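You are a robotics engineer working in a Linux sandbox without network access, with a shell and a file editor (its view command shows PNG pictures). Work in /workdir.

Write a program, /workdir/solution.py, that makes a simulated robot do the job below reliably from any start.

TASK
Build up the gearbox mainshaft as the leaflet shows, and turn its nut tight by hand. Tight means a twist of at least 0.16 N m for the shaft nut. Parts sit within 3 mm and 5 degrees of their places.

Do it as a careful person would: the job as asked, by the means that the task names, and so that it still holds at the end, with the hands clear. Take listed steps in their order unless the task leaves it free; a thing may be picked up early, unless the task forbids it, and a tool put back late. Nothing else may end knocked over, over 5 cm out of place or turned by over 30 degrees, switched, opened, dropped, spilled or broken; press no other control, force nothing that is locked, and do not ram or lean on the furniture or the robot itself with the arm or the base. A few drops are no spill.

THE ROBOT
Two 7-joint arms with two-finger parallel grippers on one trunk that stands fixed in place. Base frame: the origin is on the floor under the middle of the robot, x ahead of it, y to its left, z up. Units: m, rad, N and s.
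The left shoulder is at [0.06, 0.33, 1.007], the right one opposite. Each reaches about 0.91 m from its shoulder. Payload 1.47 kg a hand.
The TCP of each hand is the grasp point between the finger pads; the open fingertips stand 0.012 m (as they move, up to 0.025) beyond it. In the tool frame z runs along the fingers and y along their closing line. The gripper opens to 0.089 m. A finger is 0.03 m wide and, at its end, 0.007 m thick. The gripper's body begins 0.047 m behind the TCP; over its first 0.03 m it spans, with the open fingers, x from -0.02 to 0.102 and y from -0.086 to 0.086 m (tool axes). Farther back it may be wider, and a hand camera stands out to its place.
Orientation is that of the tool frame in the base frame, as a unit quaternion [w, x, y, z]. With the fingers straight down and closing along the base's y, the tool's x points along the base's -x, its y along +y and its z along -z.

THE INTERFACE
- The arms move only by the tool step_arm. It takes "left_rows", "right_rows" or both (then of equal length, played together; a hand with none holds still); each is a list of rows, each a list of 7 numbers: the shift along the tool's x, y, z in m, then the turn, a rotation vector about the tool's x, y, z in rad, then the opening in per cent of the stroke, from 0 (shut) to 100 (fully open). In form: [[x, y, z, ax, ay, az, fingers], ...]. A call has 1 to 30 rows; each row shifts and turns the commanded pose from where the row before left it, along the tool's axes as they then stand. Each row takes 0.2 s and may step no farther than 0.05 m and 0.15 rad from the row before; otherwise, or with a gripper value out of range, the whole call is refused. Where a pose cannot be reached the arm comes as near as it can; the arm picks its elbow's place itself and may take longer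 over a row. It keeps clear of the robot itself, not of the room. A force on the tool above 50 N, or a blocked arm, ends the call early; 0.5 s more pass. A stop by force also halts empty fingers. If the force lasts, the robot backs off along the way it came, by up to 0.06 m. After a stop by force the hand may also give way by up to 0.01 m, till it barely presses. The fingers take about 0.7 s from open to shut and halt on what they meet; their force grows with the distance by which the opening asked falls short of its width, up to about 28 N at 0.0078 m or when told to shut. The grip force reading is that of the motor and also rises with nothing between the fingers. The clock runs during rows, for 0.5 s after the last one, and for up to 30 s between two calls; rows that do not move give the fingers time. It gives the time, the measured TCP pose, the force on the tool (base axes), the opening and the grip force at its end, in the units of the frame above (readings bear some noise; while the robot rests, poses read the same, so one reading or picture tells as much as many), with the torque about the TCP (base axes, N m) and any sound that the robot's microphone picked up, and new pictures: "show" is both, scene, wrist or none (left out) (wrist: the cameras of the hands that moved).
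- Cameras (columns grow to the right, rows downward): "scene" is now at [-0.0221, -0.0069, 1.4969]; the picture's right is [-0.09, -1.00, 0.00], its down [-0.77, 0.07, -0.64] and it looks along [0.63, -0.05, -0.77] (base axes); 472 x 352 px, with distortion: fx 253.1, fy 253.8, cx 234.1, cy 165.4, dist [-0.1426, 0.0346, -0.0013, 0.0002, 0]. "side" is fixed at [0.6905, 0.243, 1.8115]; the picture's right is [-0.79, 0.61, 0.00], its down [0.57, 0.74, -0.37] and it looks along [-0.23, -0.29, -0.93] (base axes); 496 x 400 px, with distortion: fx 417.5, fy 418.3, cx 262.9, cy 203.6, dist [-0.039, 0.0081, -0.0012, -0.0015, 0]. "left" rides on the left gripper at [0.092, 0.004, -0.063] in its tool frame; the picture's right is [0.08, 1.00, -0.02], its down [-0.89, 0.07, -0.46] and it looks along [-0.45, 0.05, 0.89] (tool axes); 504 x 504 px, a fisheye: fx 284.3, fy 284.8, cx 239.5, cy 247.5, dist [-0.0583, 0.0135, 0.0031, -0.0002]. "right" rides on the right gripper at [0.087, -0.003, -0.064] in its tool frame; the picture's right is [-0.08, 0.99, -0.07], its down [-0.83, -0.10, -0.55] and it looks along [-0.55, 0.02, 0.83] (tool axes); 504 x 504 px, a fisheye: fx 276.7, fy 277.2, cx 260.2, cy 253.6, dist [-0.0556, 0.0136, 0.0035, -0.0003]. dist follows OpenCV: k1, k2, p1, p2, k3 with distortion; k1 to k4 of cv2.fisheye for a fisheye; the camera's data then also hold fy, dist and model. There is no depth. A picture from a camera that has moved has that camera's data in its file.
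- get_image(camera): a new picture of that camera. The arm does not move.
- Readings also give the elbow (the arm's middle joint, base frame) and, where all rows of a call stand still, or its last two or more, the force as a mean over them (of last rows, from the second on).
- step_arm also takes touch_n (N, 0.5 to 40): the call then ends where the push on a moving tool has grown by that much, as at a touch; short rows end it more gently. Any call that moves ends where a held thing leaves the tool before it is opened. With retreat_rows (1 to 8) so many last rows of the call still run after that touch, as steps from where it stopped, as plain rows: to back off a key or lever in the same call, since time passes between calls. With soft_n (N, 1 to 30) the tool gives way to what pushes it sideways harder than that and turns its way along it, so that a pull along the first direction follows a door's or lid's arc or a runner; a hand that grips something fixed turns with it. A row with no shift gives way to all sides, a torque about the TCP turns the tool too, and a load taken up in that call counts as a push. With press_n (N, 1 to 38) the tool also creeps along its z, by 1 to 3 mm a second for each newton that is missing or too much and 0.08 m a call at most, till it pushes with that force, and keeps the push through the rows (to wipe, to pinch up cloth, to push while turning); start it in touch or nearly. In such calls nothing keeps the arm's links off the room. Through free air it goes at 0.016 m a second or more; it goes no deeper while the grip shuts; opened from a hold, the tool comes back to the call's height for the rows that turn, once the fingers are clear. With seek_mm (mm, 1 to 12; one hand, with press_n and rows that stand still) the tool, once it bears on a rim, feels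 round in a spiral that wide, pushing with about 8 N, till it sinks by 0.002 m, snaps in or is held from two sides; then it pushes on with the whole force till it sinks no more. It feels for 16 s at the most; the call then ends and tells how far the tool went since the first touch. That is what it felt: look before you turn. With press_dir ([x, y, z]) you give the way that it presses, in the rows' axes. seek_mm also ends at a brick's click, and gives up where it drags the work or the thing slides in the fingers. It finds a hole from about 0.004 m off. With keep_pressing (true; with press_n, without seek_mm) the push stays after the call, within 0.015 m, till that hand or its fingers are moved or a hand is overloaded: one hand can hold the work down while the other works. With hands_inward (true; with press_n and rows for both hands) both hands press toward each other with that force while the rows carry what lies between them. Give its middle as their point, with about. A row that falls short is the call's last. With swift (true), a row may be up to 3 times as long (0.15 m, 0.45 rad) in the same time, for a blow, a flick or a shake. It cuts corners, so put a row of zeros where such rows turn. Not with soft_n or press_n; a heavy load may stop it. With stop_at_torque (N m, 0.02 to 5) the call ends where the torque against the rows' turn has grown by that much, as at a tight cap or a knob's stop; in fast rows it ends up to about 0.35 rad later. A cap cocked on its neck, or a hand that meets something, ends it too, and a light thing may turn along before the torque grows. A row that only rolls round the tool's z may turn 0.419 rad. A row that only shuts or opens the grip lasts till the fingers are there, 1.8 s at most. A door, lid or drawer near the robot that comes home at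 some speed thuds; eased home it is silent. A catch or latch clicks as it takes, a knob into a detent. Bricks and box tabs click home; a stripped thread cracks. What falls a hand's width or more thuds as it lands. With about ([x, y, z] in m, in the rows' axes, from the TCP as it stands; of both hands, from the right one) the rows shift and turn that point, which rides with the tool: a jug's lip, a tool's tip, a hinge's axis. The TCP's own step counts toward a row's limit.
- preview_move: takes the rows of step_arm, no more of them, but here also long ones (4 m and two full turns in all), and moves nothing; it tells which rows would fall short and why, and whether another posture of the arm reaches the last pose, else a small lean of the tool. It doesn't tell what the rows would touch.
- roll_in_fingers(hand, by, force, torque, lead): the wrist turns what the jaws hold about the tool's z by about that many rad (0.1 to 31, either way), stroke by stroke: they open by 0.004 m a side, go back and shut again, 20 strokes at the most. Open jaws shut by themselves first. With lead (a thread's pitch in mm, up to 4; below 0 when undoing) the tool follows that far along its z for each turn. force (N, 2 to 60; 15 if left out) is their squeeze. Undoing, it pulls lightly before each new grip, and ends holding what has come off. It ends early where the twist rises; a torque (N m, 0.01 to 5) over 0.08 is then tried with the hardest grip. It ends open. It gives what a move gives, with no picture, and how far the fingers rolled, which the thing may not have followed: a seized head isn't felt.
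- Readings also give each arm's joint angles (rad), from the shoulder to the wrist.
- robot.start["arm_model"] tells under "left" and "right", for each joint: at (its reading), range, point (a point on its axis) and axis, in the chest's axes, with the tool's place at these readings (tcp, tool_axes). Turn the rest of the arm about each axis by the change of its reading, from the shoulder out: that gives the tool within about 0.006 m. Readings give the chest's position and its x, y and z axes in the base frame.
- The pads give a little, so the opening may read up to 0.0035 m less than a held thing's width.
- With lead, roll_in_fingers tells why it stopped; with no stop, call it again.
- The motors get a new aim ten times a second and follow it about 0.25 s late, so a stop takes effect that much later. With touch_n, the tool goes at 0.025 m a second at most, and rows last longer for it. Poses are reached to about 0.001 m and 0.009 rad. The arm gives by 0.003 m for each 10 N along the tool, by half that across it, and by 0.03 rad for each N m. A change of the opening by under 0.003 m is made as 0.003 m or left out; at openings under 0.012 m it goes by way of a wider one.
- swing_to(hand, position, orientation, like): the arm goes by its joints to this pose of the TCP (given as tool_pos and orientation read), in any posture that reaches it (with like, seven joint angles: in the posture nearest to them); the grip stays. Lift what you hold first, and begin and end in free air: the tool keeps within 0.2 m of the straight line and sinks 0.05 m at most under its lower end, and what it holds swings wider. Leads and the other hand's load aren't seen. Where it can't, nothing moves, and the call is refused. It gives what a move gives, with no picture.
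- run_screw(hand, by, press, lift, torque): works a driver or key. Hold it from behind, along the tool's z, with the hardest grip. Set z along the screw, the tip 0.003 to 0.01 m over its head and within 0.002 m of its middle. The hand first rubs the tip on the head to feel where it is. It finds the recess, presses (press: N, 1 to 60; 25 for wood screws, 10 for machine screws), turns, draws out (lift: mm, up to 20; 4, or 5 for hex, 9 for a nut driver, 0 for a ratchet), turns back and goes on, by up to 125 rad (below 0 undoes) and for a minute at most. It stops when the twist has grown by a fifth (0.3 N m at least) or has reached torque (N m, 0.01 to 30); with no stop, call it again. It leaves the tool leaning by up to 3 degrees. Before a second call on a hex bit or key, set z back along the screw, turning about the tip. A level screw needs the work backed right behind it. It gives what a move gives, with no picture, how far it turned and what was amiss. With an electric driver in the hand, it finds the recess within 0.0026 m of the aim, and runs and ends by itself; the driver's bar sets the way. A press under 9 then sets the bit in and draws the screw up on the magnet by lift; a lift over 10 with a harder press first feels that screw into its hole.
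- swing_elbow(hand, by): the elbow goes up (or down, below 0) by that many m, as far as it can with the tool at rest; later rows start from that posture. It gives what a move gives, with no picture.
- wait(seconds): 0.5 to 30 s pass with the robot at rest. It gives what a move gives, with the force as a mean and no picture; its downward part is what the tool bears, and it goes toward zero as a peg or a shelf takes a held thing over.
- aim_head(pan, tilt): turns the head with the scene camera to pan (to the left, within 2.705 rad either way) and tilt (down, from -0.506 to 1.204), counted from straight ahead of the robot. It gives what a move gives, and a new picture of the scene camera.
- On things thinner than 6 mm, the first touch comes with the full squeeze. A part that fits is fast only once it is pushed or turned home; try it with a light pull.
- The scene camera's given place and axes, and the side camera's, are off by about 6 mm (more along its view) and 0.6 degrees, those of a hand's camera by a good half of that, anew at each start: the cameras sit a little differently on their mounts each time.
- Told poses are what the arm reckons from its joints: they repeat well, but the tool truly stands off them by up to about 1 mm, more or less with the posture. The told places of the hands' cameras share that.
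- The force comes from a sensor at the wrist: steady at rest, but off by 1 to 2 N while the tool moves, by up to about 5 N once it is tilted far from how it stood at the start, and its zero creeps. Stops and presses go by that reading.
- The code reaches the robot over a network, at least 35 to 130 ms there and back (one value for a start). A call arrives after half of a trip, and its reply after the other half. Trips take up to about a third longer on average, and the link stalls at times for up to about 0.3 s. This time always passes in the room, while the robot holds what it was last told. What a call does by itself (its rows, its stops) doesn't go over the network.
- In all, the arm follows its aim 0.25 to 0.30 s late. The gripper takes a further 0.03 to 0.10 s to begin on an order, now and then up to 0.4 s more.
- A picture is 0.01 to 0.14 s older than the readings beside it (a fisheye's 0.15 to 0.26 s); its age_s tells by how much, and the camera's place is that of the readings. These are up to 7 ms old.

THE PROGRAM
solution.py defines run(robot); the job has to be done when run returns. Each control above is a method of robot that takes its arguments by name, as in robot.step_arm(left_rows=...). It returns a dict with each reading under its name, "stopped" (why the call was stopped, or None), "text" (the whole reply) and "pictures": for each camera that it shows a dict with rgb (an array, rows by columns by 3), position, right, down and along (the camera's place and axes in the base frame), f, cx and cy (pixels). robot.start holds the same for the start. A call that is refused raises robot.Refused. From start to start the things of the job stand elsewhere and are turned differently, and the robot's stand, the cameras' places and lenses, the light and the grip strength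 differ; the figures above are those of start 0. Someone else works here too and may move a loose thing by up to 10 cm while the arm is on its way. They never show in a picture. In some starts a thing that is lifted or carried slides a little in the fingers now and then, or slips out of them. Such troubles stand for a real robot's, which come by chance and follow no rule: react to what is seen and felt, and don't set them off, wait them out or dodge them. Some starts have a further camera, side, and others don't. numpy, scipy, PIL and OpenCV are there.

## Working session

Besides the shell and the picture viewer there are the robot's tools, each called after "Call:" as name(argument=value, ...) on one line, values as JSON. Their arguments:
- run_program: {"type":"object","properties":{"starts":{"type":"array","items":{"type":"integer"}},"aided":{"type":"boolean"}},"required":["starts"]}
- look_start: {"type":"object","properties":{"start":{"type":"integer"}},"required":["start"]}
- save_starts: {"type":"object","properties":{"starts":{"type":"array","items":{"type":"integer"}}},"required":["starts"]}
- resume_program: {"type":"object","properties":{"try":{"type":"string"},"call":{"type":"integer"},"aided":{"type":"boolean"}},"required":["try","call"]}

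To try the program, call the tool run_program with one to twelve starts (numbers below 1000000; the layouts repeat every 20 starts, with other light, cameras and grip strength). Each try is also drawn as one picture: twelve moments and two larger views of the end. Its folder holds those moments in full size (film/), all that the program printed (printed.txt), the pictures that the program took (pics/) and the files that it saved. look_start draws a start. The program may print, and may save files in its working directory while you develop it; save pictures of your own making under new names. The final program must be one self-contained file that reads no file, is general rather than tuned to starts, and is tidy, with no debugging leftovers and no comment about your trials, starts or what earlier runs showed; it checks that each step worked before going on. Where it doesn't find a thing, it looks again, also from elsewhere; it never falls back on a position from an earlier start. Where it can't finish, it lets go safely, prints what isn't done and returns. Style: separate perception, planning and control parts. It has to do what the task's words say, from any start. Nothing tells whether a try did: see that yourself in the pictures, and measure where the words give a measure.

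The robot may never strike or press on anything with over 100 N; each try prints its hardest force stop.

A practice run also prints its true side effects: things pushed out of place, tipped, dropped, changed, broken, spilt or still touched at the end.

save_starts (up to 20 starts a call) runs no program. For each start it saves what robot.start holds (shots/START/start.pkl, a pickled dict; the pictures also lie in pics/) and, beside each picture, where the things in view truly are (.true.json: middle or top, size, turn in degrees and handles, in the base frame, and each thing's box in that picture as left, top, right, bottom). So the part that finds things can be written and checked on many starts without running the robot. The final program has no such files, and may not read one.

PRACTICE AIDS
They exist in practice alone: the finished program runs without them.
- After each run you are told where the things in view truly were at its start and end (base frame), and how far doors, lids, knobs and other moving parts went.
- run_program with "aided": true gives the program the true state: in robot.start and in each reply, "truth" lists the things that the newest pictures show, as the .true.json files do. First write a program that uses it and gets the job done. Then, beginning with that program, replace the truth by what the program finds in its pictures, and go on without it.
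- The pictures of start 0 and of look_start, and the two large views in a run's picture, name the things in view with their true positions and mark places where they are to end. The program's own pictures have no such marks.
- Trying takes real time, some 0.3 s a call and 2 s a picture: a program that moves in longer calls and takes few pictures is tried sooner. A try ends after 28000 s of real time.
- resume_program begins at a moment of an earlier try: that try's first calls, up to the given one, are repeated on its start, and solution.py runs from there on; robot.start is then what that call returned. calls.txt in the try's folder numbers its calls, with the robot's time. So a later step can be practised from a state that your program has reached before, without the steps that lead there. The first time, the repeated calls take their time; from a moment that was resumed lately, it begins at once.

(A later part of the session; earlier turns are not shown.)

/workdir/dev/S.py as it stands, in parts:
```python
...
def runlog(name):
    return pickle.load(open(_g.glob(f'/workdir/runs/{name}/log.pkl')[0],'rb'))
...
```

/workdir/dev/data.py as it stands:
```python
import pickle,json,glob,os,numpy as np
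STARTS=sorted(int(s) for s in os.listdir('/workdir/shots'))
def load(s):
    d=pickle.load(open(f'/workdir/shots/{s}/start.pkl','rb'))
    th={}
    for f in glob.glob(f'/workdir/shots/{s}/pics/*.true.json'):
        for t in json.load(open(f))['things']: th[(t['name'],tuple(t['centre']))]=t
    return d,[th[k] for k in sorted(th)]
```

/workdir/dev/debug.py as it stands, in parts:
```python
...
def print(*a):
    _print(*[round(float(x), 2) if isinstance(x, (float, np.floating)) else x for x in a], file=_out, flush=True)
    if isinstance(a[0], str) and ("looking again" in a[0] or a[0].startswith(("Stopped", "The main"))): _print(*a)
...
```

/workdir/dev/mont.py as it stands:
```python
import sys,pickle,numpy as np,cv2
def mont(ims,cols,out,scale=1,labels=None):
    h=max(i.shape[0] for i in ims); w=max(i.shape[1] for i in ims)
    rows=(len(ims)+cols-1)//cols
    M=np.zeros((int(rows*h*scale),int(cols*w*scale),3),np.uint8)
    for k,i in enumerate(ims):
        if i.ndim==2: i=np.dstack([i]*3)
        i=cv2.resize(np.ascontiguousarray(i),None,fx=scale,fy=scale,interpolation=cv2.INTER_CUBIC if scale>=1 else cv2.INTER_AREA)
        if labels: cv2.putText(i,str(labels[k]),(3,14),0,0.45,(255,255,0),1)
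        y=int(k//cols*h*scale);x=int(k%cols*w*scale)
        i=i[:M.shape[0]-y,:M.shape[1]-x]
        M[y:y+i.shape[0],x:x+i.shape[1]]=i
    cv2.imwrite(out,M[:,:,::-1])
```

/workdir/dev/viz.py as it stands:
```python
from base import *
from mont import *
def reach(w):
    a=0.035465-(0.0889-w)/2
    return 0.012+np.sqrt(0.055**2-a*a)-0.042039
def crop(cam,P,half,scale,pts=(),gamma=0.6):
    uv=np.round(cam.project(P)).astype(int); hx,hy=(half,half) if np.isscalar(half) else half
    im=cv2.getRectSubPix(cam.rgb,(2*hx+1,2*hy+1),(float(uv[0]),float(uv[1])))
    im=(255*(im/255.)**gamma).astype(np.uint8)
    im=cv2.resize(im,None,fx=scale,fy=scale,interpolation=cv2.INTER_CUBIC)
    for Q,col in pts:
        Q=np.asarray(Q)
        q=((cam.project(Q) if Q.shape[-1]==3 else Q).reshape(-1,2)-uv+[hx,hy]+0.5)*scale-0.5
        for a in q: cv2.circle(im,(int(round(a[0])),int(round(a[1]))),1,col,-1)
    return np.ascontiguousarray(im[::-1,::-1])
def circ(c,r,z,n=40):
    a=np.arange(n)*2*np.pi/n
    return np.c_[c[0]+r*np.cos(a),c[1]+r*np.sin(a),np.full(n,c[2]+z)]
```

```bash
cd /workdir && cat src/b_camera.py src/c_fit.py src/d_find.py src/e_cal.py
```

```text
# ======================================================================================
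# Perception
# ======================================================================================

FINE = (1.3, 1.3, 0.7, 0.7)     # blurs in pixels
COARSE_TO_FINE = (3.0, 3.0, 2.0, 2.0, *FINE, 0.7, 0.7)
ALIKE = 0.35                    # least likeness at which a part counts as found


def doubled_slopes(image):
    """Gradients as squared complex numbers, so that both sides of an edge count alike."""
    return sum((cv2.Sobel(plane, -1, 1, 0) + 1j * cv2.Sobel(plane, -1, 0, 1)) ** 2
               for plane in np.moveaxis(image, 2, 0)) / 48


class View:
    """A picture with its camera; a hand's picture also knows the tool's pose and opening."""

    def __init__(self, picture, tool=None, opening=None):
        self.rgb = np.ascontiguousarray(picture["rgb"])
        axes = np.array([picture["right"], picture["down"], picture["along"]], float).T
        self.eye = self.told = Pose(np.array(picture["position"], float), turn(turn_vector(axes)))
        self.focal = np.array([picture["f"], picture.get("fy", picture["f"])])
        self.middle = np.array([picture["cx"], picture["cy"]])
        self.dist = np.array(picture.get("dist", np.zeros(5)), float)
        self.fisheye = picture.get("model") == "fisheye"
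        self.tool, self.opening = tool, opening

    def correct(self, lens):
        """Apply the camera's true pose, given in the axes of its told one."""
        self.eye = self.told @ lens
        return self

    def project(self, points):
        x, y, z = np.moveaxis(self.eye.inner(points), -1, 0)
        k = self.dist
        if self.fisheye:
            off_axis = np.hypot(x, y) + 1e-12
            angle = np.arctan2(off_axis, z)
            gain = angle * np.polyval([*k[3::-1], 1.0], angle ** 2) / off_axis
            u, v = x * gain, y * gain
        else:
            x, y = x / np.maximum(z, 1e-3), y / np.maximum(z, 1e-3)
            rr = x * x + y * y
            gain = np.polyval([k[4], k[1], k[0], 1.0], rr)
            u = x * gain + 2 * k[2] * x * y + k[3] * (rr + 2 * x * x)
            v = y * gain + 2 * k[3] * x * y + k[2] * (rr + 2 * y * y)
        return np.stack([u, v], -1) * self.focal + self.middle

    @staticmethod
    def _read(image, pixels):
        grid = pixels.astype(np.float32).reshape(-1, pixels.shape[-2], 2)
        values = cv2.remap(image, grid, None, cv2.INTER_LINEAR)
        return values.reshape(pixels.shape[:-1] + image.shape[2:])

    def colours(self, points):
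        """Logarithm of red, green and blue where the points appear."""
        return np.log(self._read(self.rgb, self.project(points)).astype(np.float32) + 10)

    def shows(self, points, screens=()):
        """Which points are inside the picture, and behind neither a screen nor the own hand."""
        pixels = self.project(points)
        seen = ((pixels > 3) & (pixels < np.array(self.rgb.shape[1::-1]) - 4)).all(-1)
        seen &= unit(self.eye.inner(points))[..., 2] > np.cos(0.98)
        if self.tool is not None:
            start = self.tool.inner(self.eye.at)
            rays = self.tool.inner(points) - start + 1e-12
            for low, high in hand_boxes(self.opening):
                a, b = (low - start) / rays, (high - start) / rays
                enter, leave = np.minimum(a, b).max(-1), np.maximum(a, b).min(-1)
                seen &= (enter > np.minimum(leave, 1.0)) | (leave < 0)
        for screen in screens:
            seen[seen] = ~screen.hides(points[seen], self.eye.at)
        return seen

    def edges(self):
        """Thin edges at twice the resolution, as byte vectors of twice their normal's angle."""
        image = cv2.resize(np.log(self.rgb + np.float32(25)), None, fx=2, fy=2, interpolation=cv2.INTER_CUBIC)
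        slopes = doubled_slopes(cv2.GaussianBlur(image, (0, 0), 1.2, dst=image))
        power, angle = abs(slopes), np.angle(slopes) / 2
        v, u = np.indices(power.shape, np.float32, sparse=True)
        slopes *= 127 / (power + 0.025 ** 2)
        for way in (1, -1):
            slopes *= power >= cv2.remap(power, u + way * np.cos(angle), v + way * np.sin(angle), cv2.INTER_LINEAR)
        return np.dstack([slopes.real.astype(np.int8), slopes.imag.astype(np.int8)])

    def edge_directions(self, points, tangents):
        along = self.project(points + 1e-4 * tangents) - self.project(points)
        doubled = 2 * np.arctan2(along[..., 1], along[..., 0])
        return -np.stack([np.cos(doubled), np.sin(doubled)], -1)

    def support(self, points, directions, blur):
        """Near 1 where an edge of that direction runs through a point, near 0 by chance."""
        pixels = self.project(points) * 2 + 0.5
        spots, size = pixels.reshape(-1, 2).T, np.array(self.edges.shape[1::-1])
        low = np.clip([row.min() - 6 * blur for row in spots], 0, size - 1).astype(int)
        high = np.clip([row.max() + 6 * blur + 2 for row in spots], low + 1, size).astype(int)
        patch = self.edges[low[1]:high[1], low[0]:high[0]] * np.float32(5 * blur / 127)
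        found = self._read(cv2.GaussianBlur(patch, (0, 0), 2 * blur), pixels - low)
        return np.clip((found * directions).sum(-1), -1.0, 1.0)


def maximise(score, guess, spread, blurs=COARSE_TO_FINE, samples=200):
    """Cross-entropy search; score(trials, blur) rates many rows of parameters at once."""
    random = np.random.default_rng(0)
    best, scatter = np.array(guess, float), np.diag(spread)
    for blur in blurs:
        trials = best + random.standard_normal((samples, len(best))) @ scatter.T
        trials[0] = best
        elite = trials[np.argsort(score(trials, blur))[-samples // 8:]] - best
        scatter = np.linalg.cholesky(elite.T @ elite / len(elite) + np.diag(spread) ** 2 * 1e-4)
        best = best + elite.mean(0)
    return best, float(score(best[None], blurs[-1])[0])


def straight_edges(lines, count=12):
    """Points and tangents along straight lines given by their ends."""
    lines = np.array(lines, float)
    points = np.linspace(lines[:, 0], lines[:, 1], count, axis=1).reshape(-1, 3)
    return points, np.repeat(unit(lines[:, 1] - lines[:, 0]), count, axis=0)


def shift_lens(lens, views):
    """Correct the place of a hand's camera by the edges of its own empty fingers."""
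    outlines = []
    for view in views:
        lines = FINGER_EDGES + [0.0, view.opening / 2, finger_reach(view.opening)]
        points, tangents = straight_edges(view.tool.outer(np.vstack([lines, lines * [1, -1, 1]])))
        outlines.append((view.correct(lens), points, view.edge_directions(points, tangents)))

    def score(shifts, blur):
        return np.mean([view.support(points - shifts[:, None] @ view.eye.axes.T, directions, blur).mean(1)
                        for view, points, directions in outlines], 0)

    return lens @ Pose(maximise(score, np.zeros(3), np.full(3, 5 * MM), samples=1500)[0])


def ground_plan(middle, half_sizes, step):
    """A level grid of points round the middle; rows run along x and columns along y."""
    x, y = np.meshgrid(*(np.arange(-half, half, step) for half in half_sizes), indexing="ij")
    return np.stack([x, y, 0 * x], -1) + middle


def blueness(views, grid):
    """How much bluer than the bench each point of a ground plan looks, over all views."""
    total, count = 0.0, 0
    for view in views:
        seen = view.shows(grid)
        blue = view.colours(grid) @ [-0.5, -0.5, 1.0]
        if seen.any():
            total = total + seen * np.clip(blue - np.percentile(blue[seen], 60), 0.0, 0.4)
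            count = count + seen
    return total / np.maximum(count, 1)


def spot_stand(views):
    """Rough place of the stand, by its blue base plate; None if there is none to see."""
    step = 4 * MM
    grid = ground_plan([0.6, 0.0, BENCH_HEIGHT + PLATE[2] / 2], (0.35, 0.55), step)
    blue = blueness(views, grid)
    size = int(2 * PLATE[0] / step)
    patch = cv2.blur(blue, (size, size)) - cv2.blur(blue, (2 * size, 2 * size))
    return grid.reshape(-1, 3)[patch.argmax()] if patch.max() > 0.06 else None


def fit(thing, views, shift, scale=1e-7, tilt=1e-7, reach=0.0, screens=(), blurs=COARSE_TO_FINE, samples=120):
    """Lay a thing's outline on the edges in the views; gives it moved, and its support.

    shift, scale and tilt say how far off it may be after a level search as wide as reach.
    screens are things that may cover it.
    """
    outlines = []
    for view in views:
        points, tangents = thing.outline(view.eye.at)
        seen = view.shows(points, screens)
        if seen.mean() > 0.25:
            outlines.append((view, points[seen] - thing.at, view.edge_directions(points, tangents)[seen],
                             seen.mean() / np.sum((view.eye.at - thing.at) ** 2)))
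    if not outlines:
        return thing, 0.0

    def score(trials, blur):
        maps = turn(trials[:, 4:] @ np.eye(2, 3)).transpose(0, 2, 1) * (1 + trials[:, 3, None, None])
        return np.average([view.support(thing.at + trials[:, None, :3] + points @ maps, directions, blur).mean(1)
                           for view, points, directions, _ in outlines], 0, [o[-1] for o in outlines])

    spread = [*np.maximum(shift, 1e-7), scale, tilt, tilt]
    guesses = ground_plan(np.zeros(3), (reach + 1e-7,) * 2, 1.5 * MM).reshape(-1, 3) @ np.eye(3, 6)
    best, support = maximise(score, guesses[score(guesses, blurs[0]).argmax()], spread, blurs, samples)
    pose = Pose(thing.at + best[:3], turn([*best[4:], 0.0]) @ thing.pose.axes)
    return Thing(thing.shape, pose, thing.scale * (1 + best[3])), support


def find_plate(views, near):
    """Pose of the stand's base plate, its x axis pointing away from the robot."""
    grid = ground_plan(near, (0.12, 0.12), MM)
    mask = (cv2.blur(blueness(views, grid), (3, 3)) > 0.15).astype(np.uint8)
    patches = cv2.findContours(cv2.morphologyEx(mask, cv2.MORPH_OPEN, np.ones((7, 7))),
                               cv2.RETR_EXTERNAL, cv2.CHAIN_APPROX_NONE)[0]
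    if not patches:
        return None
    (column, row), _, angle = cv2.minAreaRect(max(patches, key=cv2.contourArea))
    return Pose(grid[round(row), round(column)], turn(np.radians((45 - angle) % 90 - 45) * UP))


def find_leaflet(views, plate):
    """Points all over the bright sheet that leans behind the stand."""
    slope = np.array([np.cos(LEAFLET_SLOPE), 0.0, np.sin(LEAFLET_SLOPE)])
    corners = [(0.1, 1, 0), (0, 1, 0), (0, 0, 0), (0, -1, 0), (0.1, -1, 0)]
    border, tangents = straight_edges(list(zip(corners, corners[1:])))
    inward = np.cross(UP, tangents)

    def on_sheet(trials, spots, inset=(0.0, 0.0)):
        x, y, skew, half_width = trials.T[..., None]
        up, across = spots[:, 0] + inset[0], spots[:, 1] * half_width + inset[1]
        return plate.outer(np.stack([x + skew * across, y + across, 0 * across], -1) + up[:, None] * slope)

    guess = np.array([0.11, 0.0, 0.0, 0.21])
    seen = [view.shows(on_sheet(guess[None], border)) for view in views]

    def score(trials, blur):
        inside, outside = (on_sheet(trials, border, way * blur * 4 * MM * inward.T) for way in (1, -1))
        return sum((np.clip((view.colours(inside) - view.colours(outside))[..., 0], -0.5, 0.5) * shown).mean(1)
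                   for view, shown in zip(views, seen))

    best = maximise(score, guess, [0.03, 0.04, 0.06, 0.02], (8, 8, 5, 5) + COARSE_TO_FINE)[0]
    spots = np.array(list(itertools.product(np.arange(0, 1.6 * best[3], 12 * MM), np.linspace(-1.02, 1.02, 40))))
    return on_sheet(best[None], spots)[0]


def round_spots(views, bench):
    """Places on the bench that edges run round, as they do round a part's bore."""
    step = 2 * MM
    grid = bench.plate.outer(ground_plan([0.02, 0.0, 13 * MM], (0.27, 0.58), step))
    total, weights = 0.0, 1e-6
    for view in views:
        weight = view.shows(grid, bench.built) / np.linalg.norm(grid - view.eye.at, axis=-1) ** 6
        weight = cv2.erode(weight, np.ones((5, 5)))
        slopes = doubled_slopes(view.colours(grid))
        total, weights = total + weight * slopes / (abs(slopes) + 0.15 ** 2), weights + weight
    around = ground_plan(step * np.array([0.5, 0.5, 0]), (11.5 * step,) * 2, step) @ [1j, 1, 0]
    kernel = np.exp(2j * np.angle(around)) * (abs(abs(around) - 14 * MM) < 7 * MM)
    roundness = sum(cv2.filter2D(part(total / weights), -1, part(kernel)) for part in (np.real, np.imag))
    roundness = cv2.GaussianBlur(roundness, (0, 0), 1.0) / np.count_nonzero(kernel)
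    peaks = grid[(roundness == cv2.dilate(roundness, np.ones((15, 15)))) & (roundness > 0.19)]
    return [Pose(peak).at_height(bench.height) for peak in peaks
            if apart(peak, bench.leaflet).min() > 10 * MM and apart(peak, bench.shaft.at) > 35 * MM]


def likeness(part, view, support):
    """How much a fitted part looks like its kind, by edges, teeth and colour; 0.7 is usual."""
    shape = part.shape

    def along(radius, height, count):
        return view.colours(part.pose.outer(part.scale * circle(radius, height, count)[0]))

    face = along((shape.bore + shape.drums[-1, 0]) / 2, shape.height, 24)
    around = along(shape.radius + 20 * MM, 0.0, 24)
    tint = np.median((face - np.median(around, 0)) @ [[0.75, 1], [-1, 0], [0.25, -1]], 0)
    off_colour = max(0.0, np.linalg.norm(np.clip(tint, -0.5, 0.6) - shape.tint) - 0.15)
    if shape.teeth:
        power = abs(np.fft.rfft(along(*shape.pitch_circle, 192).mean(1))) ** 2
        support = (support + power[shape.teeth - 1:shape.teeth + 2].sum() / (power[5:].sum() + 10)) / 2
    return support - off_colour


def identify(guess, views, bench):
    """The part fitted near its guessed place in the two best views, and its likeness there."""
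    def size(view):
        return view.shows(guess.skin(), bench.built).mean() ** 2 / np.linalg.norm(view.eye.at - guess.at)

    ratings = []
    for view in sorted(views, key=size)[-2:]:
        part, support = fit(guess, [view], (MM, MM, 0), reach=18 * MM, screens=bench.built, blurs=FINE, samples=60)
        ratings.append((likeness(part, view, support), size(view) ** 2 + 1e-9))
    rating, weight = np.transpose(ratings)
    return part, np.average(rating, weights=weight)


def find_loose(views, bench):
    """The wanted parts that lie on the bench."""
    table = [[identify(Thing(shape, spot, bench.shaft.scale), views, bench) for shape in bench.wanted]
             for spot in round_spots(views, bench)]
    ratings = np.array([[rating for _, rating in row] for row in table]).reshape(-1, len(bench.wanted))
    pairs = zip(*linear_sum_assignment(np.maximum(ratings, ALIKE), maximize=True))
    return [table[spot][shape][0] for spot, shape in pairs if ratings[spot, shape] > ALIKE]


def find_threaded(views, bench):
    """The next part, if it sits anywhere on the shaft."""
    seat = bench.seated(bench.wanted[0])
    rises = np.arange(0.0, bench.height + bench.shaft.height - seat.at[2], 5 * MM)
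    part, support = max((fit(replace(seat, pose=seat.pose.shifted(rise * UP)), views, (MM, MM, 2 * MM), tilt=0.03,
                             screens=bench.built) for rise in rises), key=lambda fitted: fitted[1])
    print("    threaded?", (part.at - seat.at) * 1e3, support, [round(likeness(part, view, support), 2) for view in views])  #D
    return [part] if max(likeness(part, view, support) for view in views) > ALIKE else []


def find_bench(views, near):
    """The stand, the leaflet and the parts, at their true height and size; None if unclear."""
    plate = find_plate(views, near)
    if plate is None:
        return None
    shaft, support = fit(Thing(SHAFT, Pose(plate.at).at_height(BENCH_HEIGHT)), views, np.array([4, 4, 7]) * MM,
                         scale=0.02, blurs=(6, 6, 4, 4) + COARSE_TO_FINE, samples=300)
    plate = Pose(shaft.at, plate.axes)
    bench = Bench(plate, find_leaflet(views, plate), shaft)
    parts = [fit(part, views, (MM, MM, 2 * MM), screens=[shaft])[0] for part in find_loose(views, bench)]
    print("bench", shaft.at * 1e3, shaft.scale, support, np.array([p.at[2] for p in parts]) * 1e3)  #D
    if support < 0.2 or len(parts) < 3:
        return None
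    height = np.median([part.at[2] for part in parts])
    shaft = fit(replace(shaft, pose=shaft.pose.at_height(height)), views, (MM, MM, 0), scale=0.01)[0]
    return Bench(Pose(shaft.at, plate.axes), bench.leaflet, shaft,
                 [Thing(part.shape, part.pose.at_height(height), shaft.scale) for part in parts])


def shaft_offset(views, bench):
    """How far off its known place one hand sees the shaft's end; each arm errs a little."""
    return fit(replace(bench.shaft, shape=SHAFT_END), views, np.full(3, 1.5 * MM))[0].at - bench.shaft.at


def turn_lens(lens, views, bench):
    """Turn a hand's camera about its fingertips till its sightings of each thing meet."""
    sightings = []
    for thing in [*bench.loose, replace(bench.shaft, shape=SHAFT_END)]:
        mark, screens = 0.85 * thing.height * UP, [] if bench.on_shaft(thing) else bench.built
        fits = [(view, *fit(thing, [view], (MM, MM, 0), reach=6 * MM, screens=screens, blurs=2 * FINE, samples=60))
                for view in views if view.shows(thing.skin(), screens).mean() > 0.9
                and np.linalg.norm(view.eye.at - thing.at) < 0.5]
        rays = [(view.eye, unit(view.eye.inner(seen.at + mark))) for view, seen, support in fits if support > 0.25]
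        if len(rays) > 1:
            sightings.append(rays)
    tips = views[0].eye.inner(views[0].tool.at)

    def about_tips(twist):
        return Pose(tips - turn(twist) @ tips, turn(twist))

    def misses(twist):
        errors = [0.2 * twist]
        for rays in sightings:
            eyes = np.array([(eye @ about_tips(twist)).at for eye, _ in rays])
            lines = np.array([eye.axes @ turn(twist) @ ray for eye, ray in rays])
            across = np.eye(3) - lines[:, :, None] * lines[:, None]
            meeting = np.linalg.solve(across.sum(0), np.einsum("nij,nj->i", across, eyes))
            errors.append((unit(meeting - eyes) - lines).ravel())
        return np.concatenate(errors)

    twist = least_squares(misses, np.zeros(3), loss="cauchy", f_scale=0.003).x
    return shift_lens(lens @ about_tips(twist), views[::2])
```

```bash
cd /workdir && cat dev/S.py dev/st.py dev/calls.py dev/t33.py; ls runs | tail -30; ls runs/016_start114; cat runs/016_start114/out.txt | head -150; df -h . | tail -1; du -sh runs
```

```text
import glob as _g,sys as _s
for _f in sorted(_g.glob('/workdir/src/[a-y]*.py')): exec(compile(open(_f).read(),_f,'exec'))
np.set_printoptions(precision=2,suppress=True,linewidth=170)
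import pickle,time
from mont import mont
from viz import crop
from data import load,STARTS
def toolpose(d,side):
    q=d[side+'_orientation'];return Pose(np.array(d[side+'_tool_pos']),Rotation.from_quat([*q[1:],q[0]]).as_matrix())
def startviews(d):
    V=[View(d['pictures']['scene'])]
    for side in SIDES:
        v=View(d['pictures'][side],toolpose(d,side),d[side+'_grip_width']);v.correct(shift_lens(Pose(np.zeros(3)),[v]));V.append(v)
    return V
import os
SHAPES={s.name:s for s in LEAFLET_ORDER}
NOM={'large bearing':50.4,'large gear':75.95,'synchro ring':50.4,'synchro hub':56.25,'medium gear':55.55,'bronze spacer':33.9,'small gear':44.95,'small bearing':40.7,'shaft nut':34.15}
def runlog(name):
    return pickle.load(open(_g.glob(f'/workdir/runs/{name}/log.pkl')[0],'rb'))
def logviews(L,full=True):
    V=[]
    for i,(n,kw,r) in enumerate(L):
        for s in SIDES:
            if s in (r.get('pictures') or {}) and s+'_tool_pos' in r:
                v=View(r['pictures'][s],toolpose(r,s),r[s+'_grip_width']);v.side=s;v.truth=r.get('truth');v.call=i;v.shut=i>0 and kw[s+'_rows'][-1][6]==0;V.append(v)
    for s in SIDES:
        vs=[v for v in V if v.side==s];lens=shift_lens(Pose(np.zeros(3)),vs[:1])
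        for v in vs: v.correct(lens);v.lens=lens
    return V
def trueshaft(L):
    P=things(L[0][2]['truth']);c=np.mean([t['centre'] for t in L[-1][2]['truth'] if t['name'] in NOM],0)
    return Thing(SHAFT,Pose(np.array([c[0],c[1],P[0].at[2]])),P[0].scale)
AIDED=['012_start2']+['013_start%d'%s for s in(0,4,6,15,16,18)]
def things(T):
    T=[t for t in T if t['name'] in NOM]
    k=sum(t['size'][0] for t in T)*1e3/sum(NOM[t['name']] for t in T)
    z=np.mean([t['centre'][2]-SHAPES[t['name']].height*k/2 for t in T])
    return [Thing(SHAPES[t['name']],Pose(np.array([*t['centre'][:2],z])),k) for t in T]
def show(v,th,half=None,size=300,pts=True,gamma=0.7):
    c=th.pose.outer([0,0,th.height/2]);half=int(280*(half or max(th.radius,th.height/2)*1.35)/np.linalg.norm(c-v.eye.at))
    return crop(v,c,half,size/(2*half+1),[(th.outline(v.eye.at)[0],(255,0,0))] if pts else [],gamma)
def old_views():
    L=pickle.load(open('/workdir/runs/006_start0/log.pkl','rb'));d,T=load(0);V=[]
    lens={s:lens_offset(View(d['pictures'][s],toolpose(d,s),d[s+'_grip_width']))[0] for s in SIDES}
    for l in L:
        v=View(l[1],Pose(l[2],l[3]),l[5]);v.eye=v.eye.shifted(l[3]@lens[l[4]]);v.side=l[4];v.tag=l[0];V.append(v)
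    return V
def hough(pairs,rs,zs,blur=0.7,n=48):
    H=np.zeros((len(zs),len(rs)));W=H+0
    U,T=circle(1,0,n)
    P=rs[None,:,None,None]*U+zs[:,None,None,None]*UP
    for th,v in pairs:
        Q=th.pose.outer(P*th.scale);seen=v.shows(Q)&~th.hides(Q,v.eye.at)
        H+=(v.support(Q,v.edge_directions(Q,T),blur)*seen).sum(-1);W+=seen.sum(-1)
    return H/(W+0.05*n*len(pairs)),W/n/len(pairs)
def houghpic(H,rs,zs,k):
    im=cv2.applyColorMap(np.clip(H*330,0,255).astype(np.uint8)[::-1],cv2.COLORMAP_INFERNO)[...,::-1]
    im=cv2.resize(im,None,fx=k,fy=k,interpolation=cv2.INTER_NEAREST)
    for i,r in enumerate(rs*1e3):
        if abs(r/5-round(r/5))<1e-3: im[::4,i*k+k//2]=200;cv2.putText(im,'%d'%round(r),(i*k,im.shape[0]-4),0,.4,(0,255,0))
    for i,z in enumerate(zs[::-1]*1e3):
        if abs(z/5-round(z/5))<1e-3: im[i*k+k//2,::4]=200;cv2.putText(im,'%d'%round(z),(0,i*k),0,.4,(0,255,0))
    return im
def peaks(H,W,rs,zs,th=0.25):
    from scipy.ndimage import maximum_filter
    return [(round(rs[j]*1e3,2).item(),round(zs[i]*1e3,2).item(),round(H[i,j],2).item(),round(W[i,j],1).item()) for i,j in zip(*np.nonzero((H==maximum_filter(H,7))&(H>th)))]
def resting(V,sh,maxd=0.33):
    """(thing, view) for parts lying on the bench, by truth"""
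    out=[]
    for v in V:
        for t in v.truth or []:
            if t['name'] in NOM and t['tilt']==0 and abs(t['foot_top_z'][0]-sh.at[2])<0.002:
                th=Thing(SHAPES[t['name']],Pose(np.array([*t['centre'][:2],sh.at[2]])),sh.scale)
                if np.linalg.norm(th.at-v.eye.at)<maxd and v.shows(th.skin()).mean()>0.6 and not sh.hides(th.skin(),v.eye.at).any() and (not v.shut or apart(th.at,v.tool.at)<.03): out.append((th,v))
    return out

SURVEYS=AIDED+sorted(os.path.basename(f) for f in _g.glob('/workdir/runs/014_*'))
def surveyed(name,full=0):
    L=runlog(name);V=logviews(L,full);n=7 if name>'014' else 6
    VV={s:[v for v in V if v.side==s][1:n] for s in SIDES};vs=VV['left']+VV['right']
    P=things(L[0][2]['truth']);f='/workdir/dev/cache_%s.pkl'%name
    if os.path.exists(f): pa,px,lf,sa=pickle.load(open(f,'rb'))
    else:
        plate=find_plate(vs,spot_stand(vs)).at_height(P[0].at[2])
        sa=fit(Thing(SHAFT,Pose(plate.at),P[0].scale),vs,[.004,.004,0],blurs=(6,6,4,4)+COARSE_TO_FINE)[0].at
        pa,px=plate.at,plate.axes;lf=find_leaflet(vs,Pose(sa,px));pickle.dump((pa,px,lf,sa),open(f,'wb'))
    return L,VV,vs,Bench(Pose(sa,px),lf,Thing(SHAFT,Pose(sa),P[0].scale),P)
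import re,glob,sys,numpy as np
np.set_printoptions(precision=1,suppress=True,linewidth=200)
num=lambda s:[float(x) for x in re.findall(r'-?\d+\.?\d*',s)]
R={}
for f in sorted(sum([glob.glob('/workdir/runs/%s/out.txt'%a) for a in sys.argv[2:]],[])):
    for blk in open(f).read().split('===== ')[1:]:
        if 'looking again' in blk: continue
        L=blk.split('\n');name=' '.join(L[0].split()[:2]);lean=L[0].split()[3];n=0
        for l in L[1:]:
            m=re.match(r'    (\w+)(\[\d+\])? (.*)',l)
            if m and ('TRUE' in l or m[1]=='end'):
                tag=m[1]
                if tag=='near': n+=1;tag+=str(n)
                R.setdefault((tag,name),[]).append(num(m[3]))
for (tag,name),r in sorted(R.items()):
    if tag in sys.argv[1].split(','):
        r=np.array(r);print('%5s %13s %2d'%(tag,name,len(r)),' | '.join(('%.2f %.2f %.2f' if abs(c).max()<1 else '%.1f %.1f %.1f')%(c.min(),np.median(c),c.max()) for c in r.T))
from S import *
import sys
L=runlog(sys.argv[1]);a,b=int(sys.argv[2]),int(sys.argv[3])
for i,(n,kw,r) in list(enumerate(L))[a:b+1]:
    side=kw.get('hand') or ('left' if 'left_rows' in kw else 'right')
    if 'clock' not in r: print(i,n,kw);continue
    print(i,n[:6],{k:(len(v) if 'rows' in k else v) for k,v in kw.items() if k not in('position','orientation','like','press_dir')},r['clock'],np.array(r[side+'_tool_pos'])*1e3,'F',r[side+'_contact_force'],'T',r[side+'_wrist_torque'],'w',r[side+'_grip_width'],np.array(r[side+'_joint angles']) if len(sys.argv)>4 else '',r['text'].split('head pan')[-1][24:90])
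from S import *
for name in SURVEYS:
    L,VV,vs,b=surveyed(name);arms=[Arm(L[0][2],s) for s in SIDES];o=[];t=time.time()
    for shape in LEAFLET_ORDER:
        p=[p for p in b.loose if p.shape is shape][0]
        f=lambda c:'NONE' if not c else c.side[0]+('D' if c.dragged else 'T%.1f>%.1f'%(c.pick.heading,c.put.heading) if c.put.lean==TOPPLE else '' if b.on_shaft(c.target) else 'R')
        x=f(plan_step(arms,b,p));b.loose.remove(p)
        if not plan_drag(arms,b,p): x+='(nodrag)'
        for u in UPTURNED:
            if u.upright is shape: x+='/'+f(plan_step(arms,b,replace(p,shape=u)))
        b.stack.append(b.seated(shape));o.append(x)
    print(name[9:],round(time.time()-t),*o)
013_start16
013_start18
013_start4
013_start6
014_start101
014_start103
014_start105
014_start107
014_start108
014_start109
014_start110
014_start111
014_start112
014_start113
014_start114
014_start117
015_start101
015_start105
016_start101
016_start103
016_start107
016_start108
016_start109
016_start110
016_start111
016_start112
016_start113
016_start114
016_start117
016_start119
calls.txt
film
film.png
log.pkl
out.txt
pics
printed.txt
solution.py
bench [553.5 -27.5 743.6] 0.99 0.59 [745.5 743.9 744.6 746.2 743.7 744.4 744.8 744.5 744.6 742.6]
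bench [553.6 -27.3 742.8] 0.99 0.6 [745.2 743.7 744.7 745.3 743.5 744.5 745.3 745.  744.1 742.6]
shaft [553.5 -27.3 744.6] 0.98 {'left': array([-0.1, -0.4, -0.7]), 'right': array([0. , 0.3, 0.5])} 10
===== large bearing right 0.63 -1.05 -1.22 cost 1.34  call 33
    near[35] TRUE [-0.4  1.4  0.3] 0 | [ 1.1 -0.2 -0. ] like 0.75 0.02
    near[37] TRUE [ 0.3  1.2 -0.2] 0 | [-0.1  0.7  0.6] like 0.68 0.21
    shut[41] TRUE [ 0.3  1.2 -0.2] 0 | w -0.07 inhand [ 0.4  0.3 -0.2] [-0.2  0.9] 0.59
      [42 132s] stopped in row 7 (right hand): the held thing left the tool; the commanded pose is now the measured one 
      [42] ['heard: thud']
large bearing: it slipped out of the fingers; looking again
stock 10 of 10
===== large bearing right 0.63 -0.7 -0.52 cost 1.32  call 74
    near[76] [ 0.7 -0.1 -0. ] like 0.79 0.01
    near[78] [-0.   0.3  0.2] like 0.68 0.1
    shut[82] TRUE [1.  1.3 0.1] 180 | w 0.33 inhand [0.5 0.9 0.1] [0.6 0.5] 0.50
    over[86] TRUE [0.6 0.4 0. ] 180 | inhand [ 1.9  0.6 -0.3] [-0.3 -0.4] 0.55 shaft [ 0.8  0.2 -0. ] 0.53
      gap 89.5 F [-0.8 -0.2  0.6]
      gap 89.4 F [-0.2 -0.5  0.5]
      seek 9.0 F [ 0.4  0.  -0.3]
      gap -0.2 F [-1.  -0.3  0.7]
    end [-0.2 -0.4 -0.2]
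    seat[93] TRUE [0.3 0.5 0.8] 180 | [-0.  -0.  -0.9] tilt 0.64 0.64 0.64
===== large gear right 0.63 -1.75 -0.0 cost 1.28  call 97
    near[99] TRUE [-0.6  0.1  0. ] 0 | [ 1.2 -0.5  0. ] like 0.63 0.03
    near[101] TRUE [-0.1  0.2 -0.3] 0 | [0.1 0.5 0.3] like 0.54 0.09
    shut[105] TRUE [-0.3  1.2 -0.3] 0 | w -1.08 inhand [2.1 1.1 0. ] [-0.3 -0.9] 0.48
      [106 267s] stopped in row 5 (right hand): the held thing left the tool; the commanded pose is now the measured one 
large gear: it slipped out of the fingers; looking again
stock 9 of 9
===== large gear right 0.63 -1.57 -0.0 cost 1.25  call 138
    near[140] TRUE [-1.1  0.4  0. ] 0 | [ 1.2 -0.9  0. ] like 0.6 0.03
    near[142] TRUE [-0.6  0.2 -0.6] 0 | [0.2 0.6 0.6] like 0.48 0.31
    shut[146] TRUE [-0.6  0.2 -0.6] 0 | w -0.28 inhand [ 0.7  0.1 -0.5] [ 0.  -0.4] 0.50
    over[150] TRUE [ 1.  -0.5 -0.2] 0 | inhand [ 3.2  0.2 -0.7] [-0.3 -0.4] 0.50 shaft [1. 0. 0.] 0.51
      gap 64.0 F [2.8 0.4 0. ]
      gap 0.3 F [-0.3 -0.2  0.6]
    end [1.  0.5 0.3]
    seat[156] TRUE [1.5 0.3 0.3] 0 | [-0.  -0.   0.5] tilt 1.96 0.35 0.33
===== synchro ring left 0.63 1.05 -0.0 cost 1.03  call 160
    near[162] TRUE [ 1.  -0.5  0.5] 0 | [ 0.7 -0.4  0. ] like 0.61 0.02
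    near[164] TRUE [ 0.9 -0.   0.7] 0 | [ 0.4 -0.2 -0.2] like 0.58 0.05
    shut[168] TRUE [ 1.4 -0.9  0.7] 0 | w 0.33 inhand [ 0.  -0.3  0.4] [0.8 1.8] 0.51
    over[172] TRUE [1.4 0.1 1.3] 0 | inhand [ 2.1  0.1 -0.3] [0.7 1.2] 0.64 shaft [ 1.   0.3 -0. ] 0.55
      gap -0.1 F [0.3 0.3 1.3]
      seek -2.2 F [-11.4  -0.3   7.7]
      gap -2.2 F [-0.9  0.1  1.2]
    end [ 1.5  1.1 -2.2]
    seat[179] TRUE [ 1.5  1.3 -0.1] 0 | [-0.  -0.   1.4] tilt 0.99 0.41 0.41
===== synchro hub right 0.63 -0.17 -0.0 cost 1.10  call 183
    near[185] TRUE [ 0.7 -0.4  0.7] 0 | [0.8 1.8 0. ] like 0.64 0.15
    near[187] TRUE [ 1.3 -0.5  0. ] 0 | [-0.6  0.2  0.7] like 0.55 0.22
    shut[191] TRUE [ 1.3 -0.5  0. ] 0 | w -0.23 inhand [ 0.6  0.1 -0.3] [ 0.  -0.7] 0.46
    over[195] TRUE [ 2.5 -0.1 -0. ] 0 | inhand [ 0.5  0.1 -0.5] [-0.2 -0.6] 0.42 shaft [ 0.5 -0.   0. ] 0.50
      gap 52.1 F [-1.5 -0.2  1.7]
      gap 51.8 F [-1.5 -0.1  0.8]
      [199 481s] stopped in row 2 (right hand): it sank and bears again, or is held from two sides; the commanded pose is now t 
      seek 0.2 F [-0.3  0.5  1.5]
      gap 0.2 F [0.1 0.3 1.7]
    end [-1.2 -0.   0.2]
    seat[203] TRUE [0.5 0.3 0.3] 0 | [-0. -0. -1.] tilt 0.85 0.46 0.46
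===== synchro ring right 0.63 -0.87 -0.7 cost 0.86  call 207
    near[209] TRUE [0.6 0.3 0.5] 0 | [ 0.9  0.3 -0. ] like 0.79 0.04
    near[211] TRUE [ 1.4  0.5 -0.1] 0 | [-0.7  0.5  0.7] like 0.65 0.08
    shut[215] TRUE [ 0.8 -0.3 -0.1] 0 | w -0.47 inhand [ 3.9  0.1 -0.4] [0.1 0.4] 0.57
    over[219] TRUE [ 0.1 -0.   0.8] 0 | inhand [ 1.8 -0.2  0.1] [-0.2  0.8] 0.59 shaft [ 1.  -0.1 -0. ] 0.52
      gap -0.6 F [ 0.4 -0.6  1.1]
      [221 534s] stopped in row 2 (right hand): it sank and bears again, or is held from two sides; the commanded pose is now t 
      seek -1.1 F [-0.1 -0.2  1.2]
      gap -1.1 F [ 0.3 -0.1  0.7]
    end [-0.6  1.1 -1.1]
    seat[225] TRUE [-0.4  1.3 -0.4] 0 | [ 0. -0. -2.] tilt 4.32 0.42 0.42
===== medium gear left 0.0 0.17 -0.17 cost 0.23  call 228
    near[230] TRUE [0.8 0.7 0.9] 0 | [ 0.2 -0.4  0. ] like 0.68 0.22
    near[232] TRUE [ 0.9  0.6 -0. ] 0 | [-0.2  0.1  0.9] like 0.67 0.05
    shut[236] TRUE [ 0.9  0.6 -0. ] 0 | w 0.35 inhand [ 0.9 -0.2 -1.1] [-1.1  0.1] 0.49
    over[240] TRUE [ 1.5 -0.1 -1.2] 0 | inhand [ 1.1  0.  -1.4] [-0.2 -1.3] 0.55 shaft [0.5 0.7 0. ] 0.54
      gap 2.4 F [-0.1 -0.4  0.2]
      gap 2.2 F [-0.4  0.   1.6]
      seek 1.9 F [ 3.3 -2.9  3.9]
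      gap 1.9 F [ 2.7 -1.8  1.2]
    end [-0.6  0.7  1.9]
    seat[247] TRUE [0.5 0.4 0.2] 0 | [-0.  -0.  -0.7] tilt 0.73 0.39 0.47
===== bronze spacer right 0.0 -1.05 -0.0 cost 0.03  call 250
    near[252] TRUE [0.2 0.5 0.7] 0 | [ 0.6 -0.1 -0. ] like 0.81 0.01
    near[254] TRUE [ 0.6  0.5 -0.3] 0 | [-0.2  0.4  1. ] like 0.53 0.07
    shut[258] TRUE [ 1.  -0.9 -0.3] 0 | w 0.36 inhand [ 0.5 -0.7 -0.2] [-1.2 -0.1] 0.59
      [259 620s] stopped in row 5 (right hand): the held thing left the tool; the commanded pose is now the measured one 
bronze spacer: it slipped out of the fingers; looking again
stock 4 of 4
===== bronze spacer right 0.0 -1.05 -0.0 cost 0.06  call 291
    near[293] TRUE [0.1 0.5 0.7] 0 | [ 0.3 -0.2  0. ] like 0.83 0.01
    near[295] TRUE [ 0.7  0.3 -0.6] 0 | [-0.2  0.6  1.3] like 0.58 0.09
    shut[299] TRUE [ 1.2  1.2 -0.6] 0 | w -0.04 inhand [ 0.8  0.5 -0.9] [ 0.  -0.5] 0.60
    over[303] TRUE [ 1.6 -0.1 -0.5] 0 | inhand [ 2.3  0.2 -1.3] [-0.1 -0.7] 0.70 shaft [-0.2  0.1  0. ] 0.60
      gap 0.2 F [-0.4  0.4  0.4]
    end [-0.7  0.1  0.2]
    seat[307] TRUE [ 0.5  0.3 -0. ] 0 | [ 0.  -0.  -0.8] tilt 1.63 0.64 0.64
===== small gear left 0.0 0.35 -0.17 cost 0.06  call 310
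    near[312] TRUE [ 1.5 -0.3  0.8] 0 | [1.2 0.8 0. ] like 0.67 0.13
    near[314] TRUE [ 1.6 -0.2 -0.1] 0 | [-0.  -0.2  0.8] like 0.64 0.06
    shut[318] TRUE [ 1.6 -0.2 -0.1] 0 | w -0.39 inhand [ 0.2  0.2 -0.6] [-0.3  1.9] 0.47
      [319 741s] stopped in row 4 (left hand): the held thing left the tool; the commanded pose is now the measured one 
small gear: it slipped out of the fingers; looking again
stock 3 of 3
===== small gear left 0.0 0.35 -0.17 cost 0.06  call 351
    near[353] TRUE [1.  0.5 0.8] 0 | [ 1. -0.  0.] like 0.66 0.24
    near[355] TRUE [ 2.1  0.6 -1.7] 0 | [-1.  -0.5  2.5] like 0.63 0.17
    shut[359] TRUE [ 2.1  0.6 -1.7] 0 | w -0.79 inhand [ 1.8  0.7 -2.9] [0.8 1.3] 0.46
      [362 831s] stopped in row 1 (left hand): the held thing left the tool; the commanded pose is now the measured one 
      [362] ['heard: thud']
small gear: it slipped out of the fingers; looking again
stock 3 of 3
===== small gear left 0.63 0.7 0.17 cost 1.65  call 393
    near[395] TRUE [ 0.2 -0.8  0.8] 0 | [ 0.1 -0.3  0. ] like 0.61 0.1
    near[397] TRUE [-0.1 -0.5  1. ] 0 | [ 0.4 -0.  -0.2] like 0.58 0.27
    shut[401] TRUE [1.9 0.4 1. ] 0 | w 0.01 inhand [ 8.8 -0.2 -0.4] [-0.7 -5.2] 0.30
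    over[405] TRUE [1.2 0.8 1.1] 0 | inhand [-3.3  0.3  1.4] [0.  1.1] 0.42 shaft [ 1.7  0.4 -0. ] 0.47
      gap 21.6 F [-0.3  0.   0.2]
      gap 0.3 F [-0.4  0.   1.4]
    end [0.2 0.1 0.3]
    seat[410] TRUE [ 1.6  0.  -0.3] 0 | [-0.  -0.   0.4] tilt 0.52 0.39 0.41
===== small bearing right 0.0 -0.52 -0.17 cost 0.06  call 413
    near[415] TRUE [1.4 0.8 0.7] 0 | [-0.9 -0.1 -0. ] like 0.72 0.06
    near[417] TRUE [ 1.3  0.6 -0.3] 0 | [0.2 0.2 1. ] like 0.65 0.16
    shut[421] TRUE [ 1.8 -0.3 -0.3] 0 | w 0.11 inhand [ 2.  -0.1 -1.6] [ 0.8 -1.4] 0.59
    over[425] TRUE [ 1.1  0.5 -1. ] 0 | inhand [ 0.6  0.2 -1.1] [-0.3 -0.3] 0.67 shaft [0. 0. 0.] 0.00
      gap 8.2 F [ 0.7  0.1 -0.9]
      gap 0.3 F [0.3 0.6 0.4]
    end [-0.1  0.2  0.3]
    seat[430] TRUE [1.5 0.6 0.4] 0 | [-0.  -0.  -0.1] tilt 0.56 0.62 0.62
===== shaft nut right 0.0 -0.52 -0.0 cost 0.04  call 433
    near[435] TRUE [ 0.8 -0.2  0.2] 0 | [ 1.1  1.4 -0. ] like 0.7 0.06
    near[437] TRUE [ 1.6 -0.4 -1.4] 0 | [-0.6  0.6  1.6] like 0.7 0.09
    shut[441] TRUE [ 1.7 -0.4 -1.4] 0 | w -0.43 inhand [ 0.   0.1 -0.5] [1.  0.7] 0.48
    over[445] TRUE [ 1.1 -0.2 -0.8] 1 | inhand [ 1.   0.2 -1.1] [ 0.4 -0.3] 0.44 shaft [0. 0. 0.] 0.00
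      gap 1.0 F [ 0.4 -0.1  0.5]
    end [-0.3  0.2  7.3]
      [447] rolled 21.12
      [448 1106s] the twist at the wrist rose to the torque asked for 4.96
      [449 1118s] the twist at the wrist rose to the torque asked for 0.02
    seat[452] TRUE [-0.5 -0.4  0.5] 0 | [-0.  -0.   0.2] tilt 3.29 0.36 0.55
The mainshaft is built up and its nut is tight.
calls 456 clock 1132.1 cpu 146
/dev/vda        252G  4.1G   78G   5% /
2.5G	runs
```

```bash
cd /workdir && cd dev && python calls.py 016_start114 444 452; python calls.py 016_start114 358 364;  python - <<'E'
from S import *
L=runlog('016_start114')
print(L[447][2]['text'][-900:]); print(L[448][2]['text'][:400]);print([t for t in L[452][2]['truth'] if t['name']=='shaft nut']); print([k for k in L[447][2]])
print([t['name'] for t in L[0][2]['truth']])
E
```

```text
444 step_a {'right_rows': 2} 1001.9 [554.3 -26.8 936.3] F [-0.5, -0.2, 0.2] T [0.02, -0.06, 0.0] w 0.0328  
445 step_a {'right_rows': 1, 'show': 'wrist'} 1002.8 [554.1 -26.8 936.5] F [-0.5, -0.1, 0.2] T [0.01, -0.06, 0.0] w 0.0328  
446 step_a {'right_rows': 5, 'touch_n': 4.0} 1004.8 [553.5 -26.8 927.8] F [-0.1, -0.2, 0.7] T [-0.01, -0.01, 0.0] w 0.0328  stopped in row 5 (right hand): the force on the tool changed by as
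447 roll_i {'hand': 'right', 'by': 31.0, 'lead': 1.5, 'torque': 0.26} 1070.2 [553.9 -26.7 923. ] F [-0.6, -0.2, 0.2] T [0.01, -0.07, -0.01] w 0.0488  fingers rolled: 21.118
strokes: 7
448 roll_i {'hand': 'right', 'by': 31.0, 'lead': 1.5, 'torque': 0.26} 1106.1 [553.6 -26.9 921.8] F [-0.1, -0.4, -0.2] T [0.05, 0.0, 0.0] w 0.0488  fingers rolled: 4.957
strokes: 4
stopped: the twist at the wrist r
449 roll_i {'hand': 'right', 'by': 31.0, 'lead': 1.5, 'torque': 0.26} 1118.2 [553.4 -26.9 921.8] F [-0.2, -0.4, 0.3] T [0.04, -0.01, 0.0] w 0.0488  fingers rolled: 0.017
strokes: 2
stopped: the twist at the wrist r
450 step_a {'right_rows': 1} 1119.3 [553.5 -26.9 921.8] F [-0.3, -0.2, 0.3] T [0.03, -0.02, 0.0] w 0.0488  
451 step_a {'right_rows': 2} 1120.5 [553.1 -27.  956.8] F [-0.5, -0.2, -0.3] T [0.03, -0.05, 0.0] w 0.0488  
452 step_a {'right_rows': 1, 'show': 'wrist'} 1121.5 [553.3 -27.  956.8] F [-0.5, -0.2, -0.3] T [0.01, -0.05, -0.01] w 0.0488  
358 step_a {'left_rows': 2} 824.7 [588.3 217.3 772. ] F [0.0, 1.5, 0.4] T [-0.21, -0.01, 0.01] w 0.0428  
359 step_a {'left_rows': 1, 'show': 'wrist'} 825.7 [588.3 217.2 772. ] F [0.1, 1.5, 0.4] T [-0.22, 0.0, 0.01] w 0.0428  
360 step_a {'left_rows': 7} 828.1 [587.2 217.1 959. ] F [-0.2, 1.5, -0.8] T [-0.21, -0.04, 0.0] w 0.0428  
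361 step_a {'left_rows': 9} 830.8 [554.7 -28.1 960.6] F [-0.1, 1.7, 0.3] T [-0.24, -0.04, 0.0] w 0.0328  
362 step_a {'left_rows': 2} 831.4 [553.9 -27.8 959.6] F [0.0, 1.5, 0.4] T [-0.24, -0.02, 0.01] w 0.0  heard: thud
stopped in row 1 (left hand): the held thing left the 
363 step_a {'left_rows': 1} 833.1 [553.8 -27.9 960. ] F [-0.3, 1.4, 0.3] T [-0.2, -0.04, 0.01] w 0.0572  
364 step_a {'left_rows': 21} 838.1 [ 340.4  550.7 1060. ] F [-0.2, 1.3, 0.2] T [-0.2, -0.04, 0.0] w 0.0572  
 1070.2
left_tool_pos: [0.3394, 0.5499, 1.0597]
left_orientation: [-0.002, -0.605, 0.796, 0.002]
left_contact_force: [-0.6, 1.2, 0.2]
left_mean force: [-0.74, 1.29, 0.2]
left_wrist_torque: [-0.18, -0.12, 0.0]
left_grip_width: 0.058
left_gripper_force: 0.1
left_joint angles: [-0.59, -0.417, -0.059, 2.18, -0.028, 1.384, -2.482]
left_elbow: [0.0, 0.2931, 1.296]
right_tool_pos: [0.5539, -0.0267, 0.923]
right_orientation: [-0.006, -0.418, 0.909, 0.0]
right_contact_force: [-0.6, -0.2, 0.2]
right_mean force: [-0.65, -0.32, 0.28]
right_wrist_torque: [0.01, -0.07, -0.01]
right_grip_width: 0.0488
right_gripper_force: 0.1
right_joint angles: [0.705, 0.417, -0.187, 1.621, 0.086, 1.122, 2.775]
right_elbow: [0.1928, -0.2301, 1.254]
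chest position: [-0.0001, -0.0001, 1.0071]
chest axes: [[1.0, 0.0, 0.0], [0.0, 1.0, 0.0], [0.0, 0.0, 1.0]]
head pan, tilt: [-0.129, 0.915]
fingers rolled: 21.118
strokes: 7
clock: 1106.1
left_tool_pos: [0.3394, 0.55, 1.0597]
left_orientation: [-0.002, -0.605, 0.796, 0.002]
left_contact_force: [-0.9, 0.9, 0.3]
left_mean force: [-0.87, 0.99, 0.23]
left_wrist_torque: [-0.14, -0.15, 0.01]
left_grip_width: 0.058
left_gripper_force: 0.2
left_joint angles: [-0.59, -0.417, -0.061, 2.18, -0.028, 1.384, -2.482]
left_elbow: [0.0, 0.2931, 1.296]
right_tool_pos: [0.5536, -0.0269,
[{'name': 'shaft nut', 'centre': [0.554, -0.027, 0.899], 'size': [0.033, 0.033, 0.012], 'yaw': -130.0, 'tilt': 0, 'foot_top_z': [0.893, 0.905]}]
['stopped', 'text', 'clock', 'left_tool_pos', 'left_orientation', 'left_contact_force', 'left_mean force', 'left_wrist_torque', 'left_grip_width', 'left_gripper_force', 'left_joint angles', 'left_elbow', 'right_tool_pos', 'right_orientation', 'right_contact_force', 'right_mean force', 'right_wrist_torque', 'right_grip_width', 'right_gripper_force', 'right_joint angles', 'right_elbow', 'chest position', 'chest axes', 'head pan, tilt', 'fingers rolled', 'strokes', 'truth', 'pictures']
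['large bearing', 'large gear', 'synchro hub', 'medium gear', 'bronze spacer', 'small gear', 'small bearing', 'synchro ring', 'synchro ring', 'shaft nut']
```

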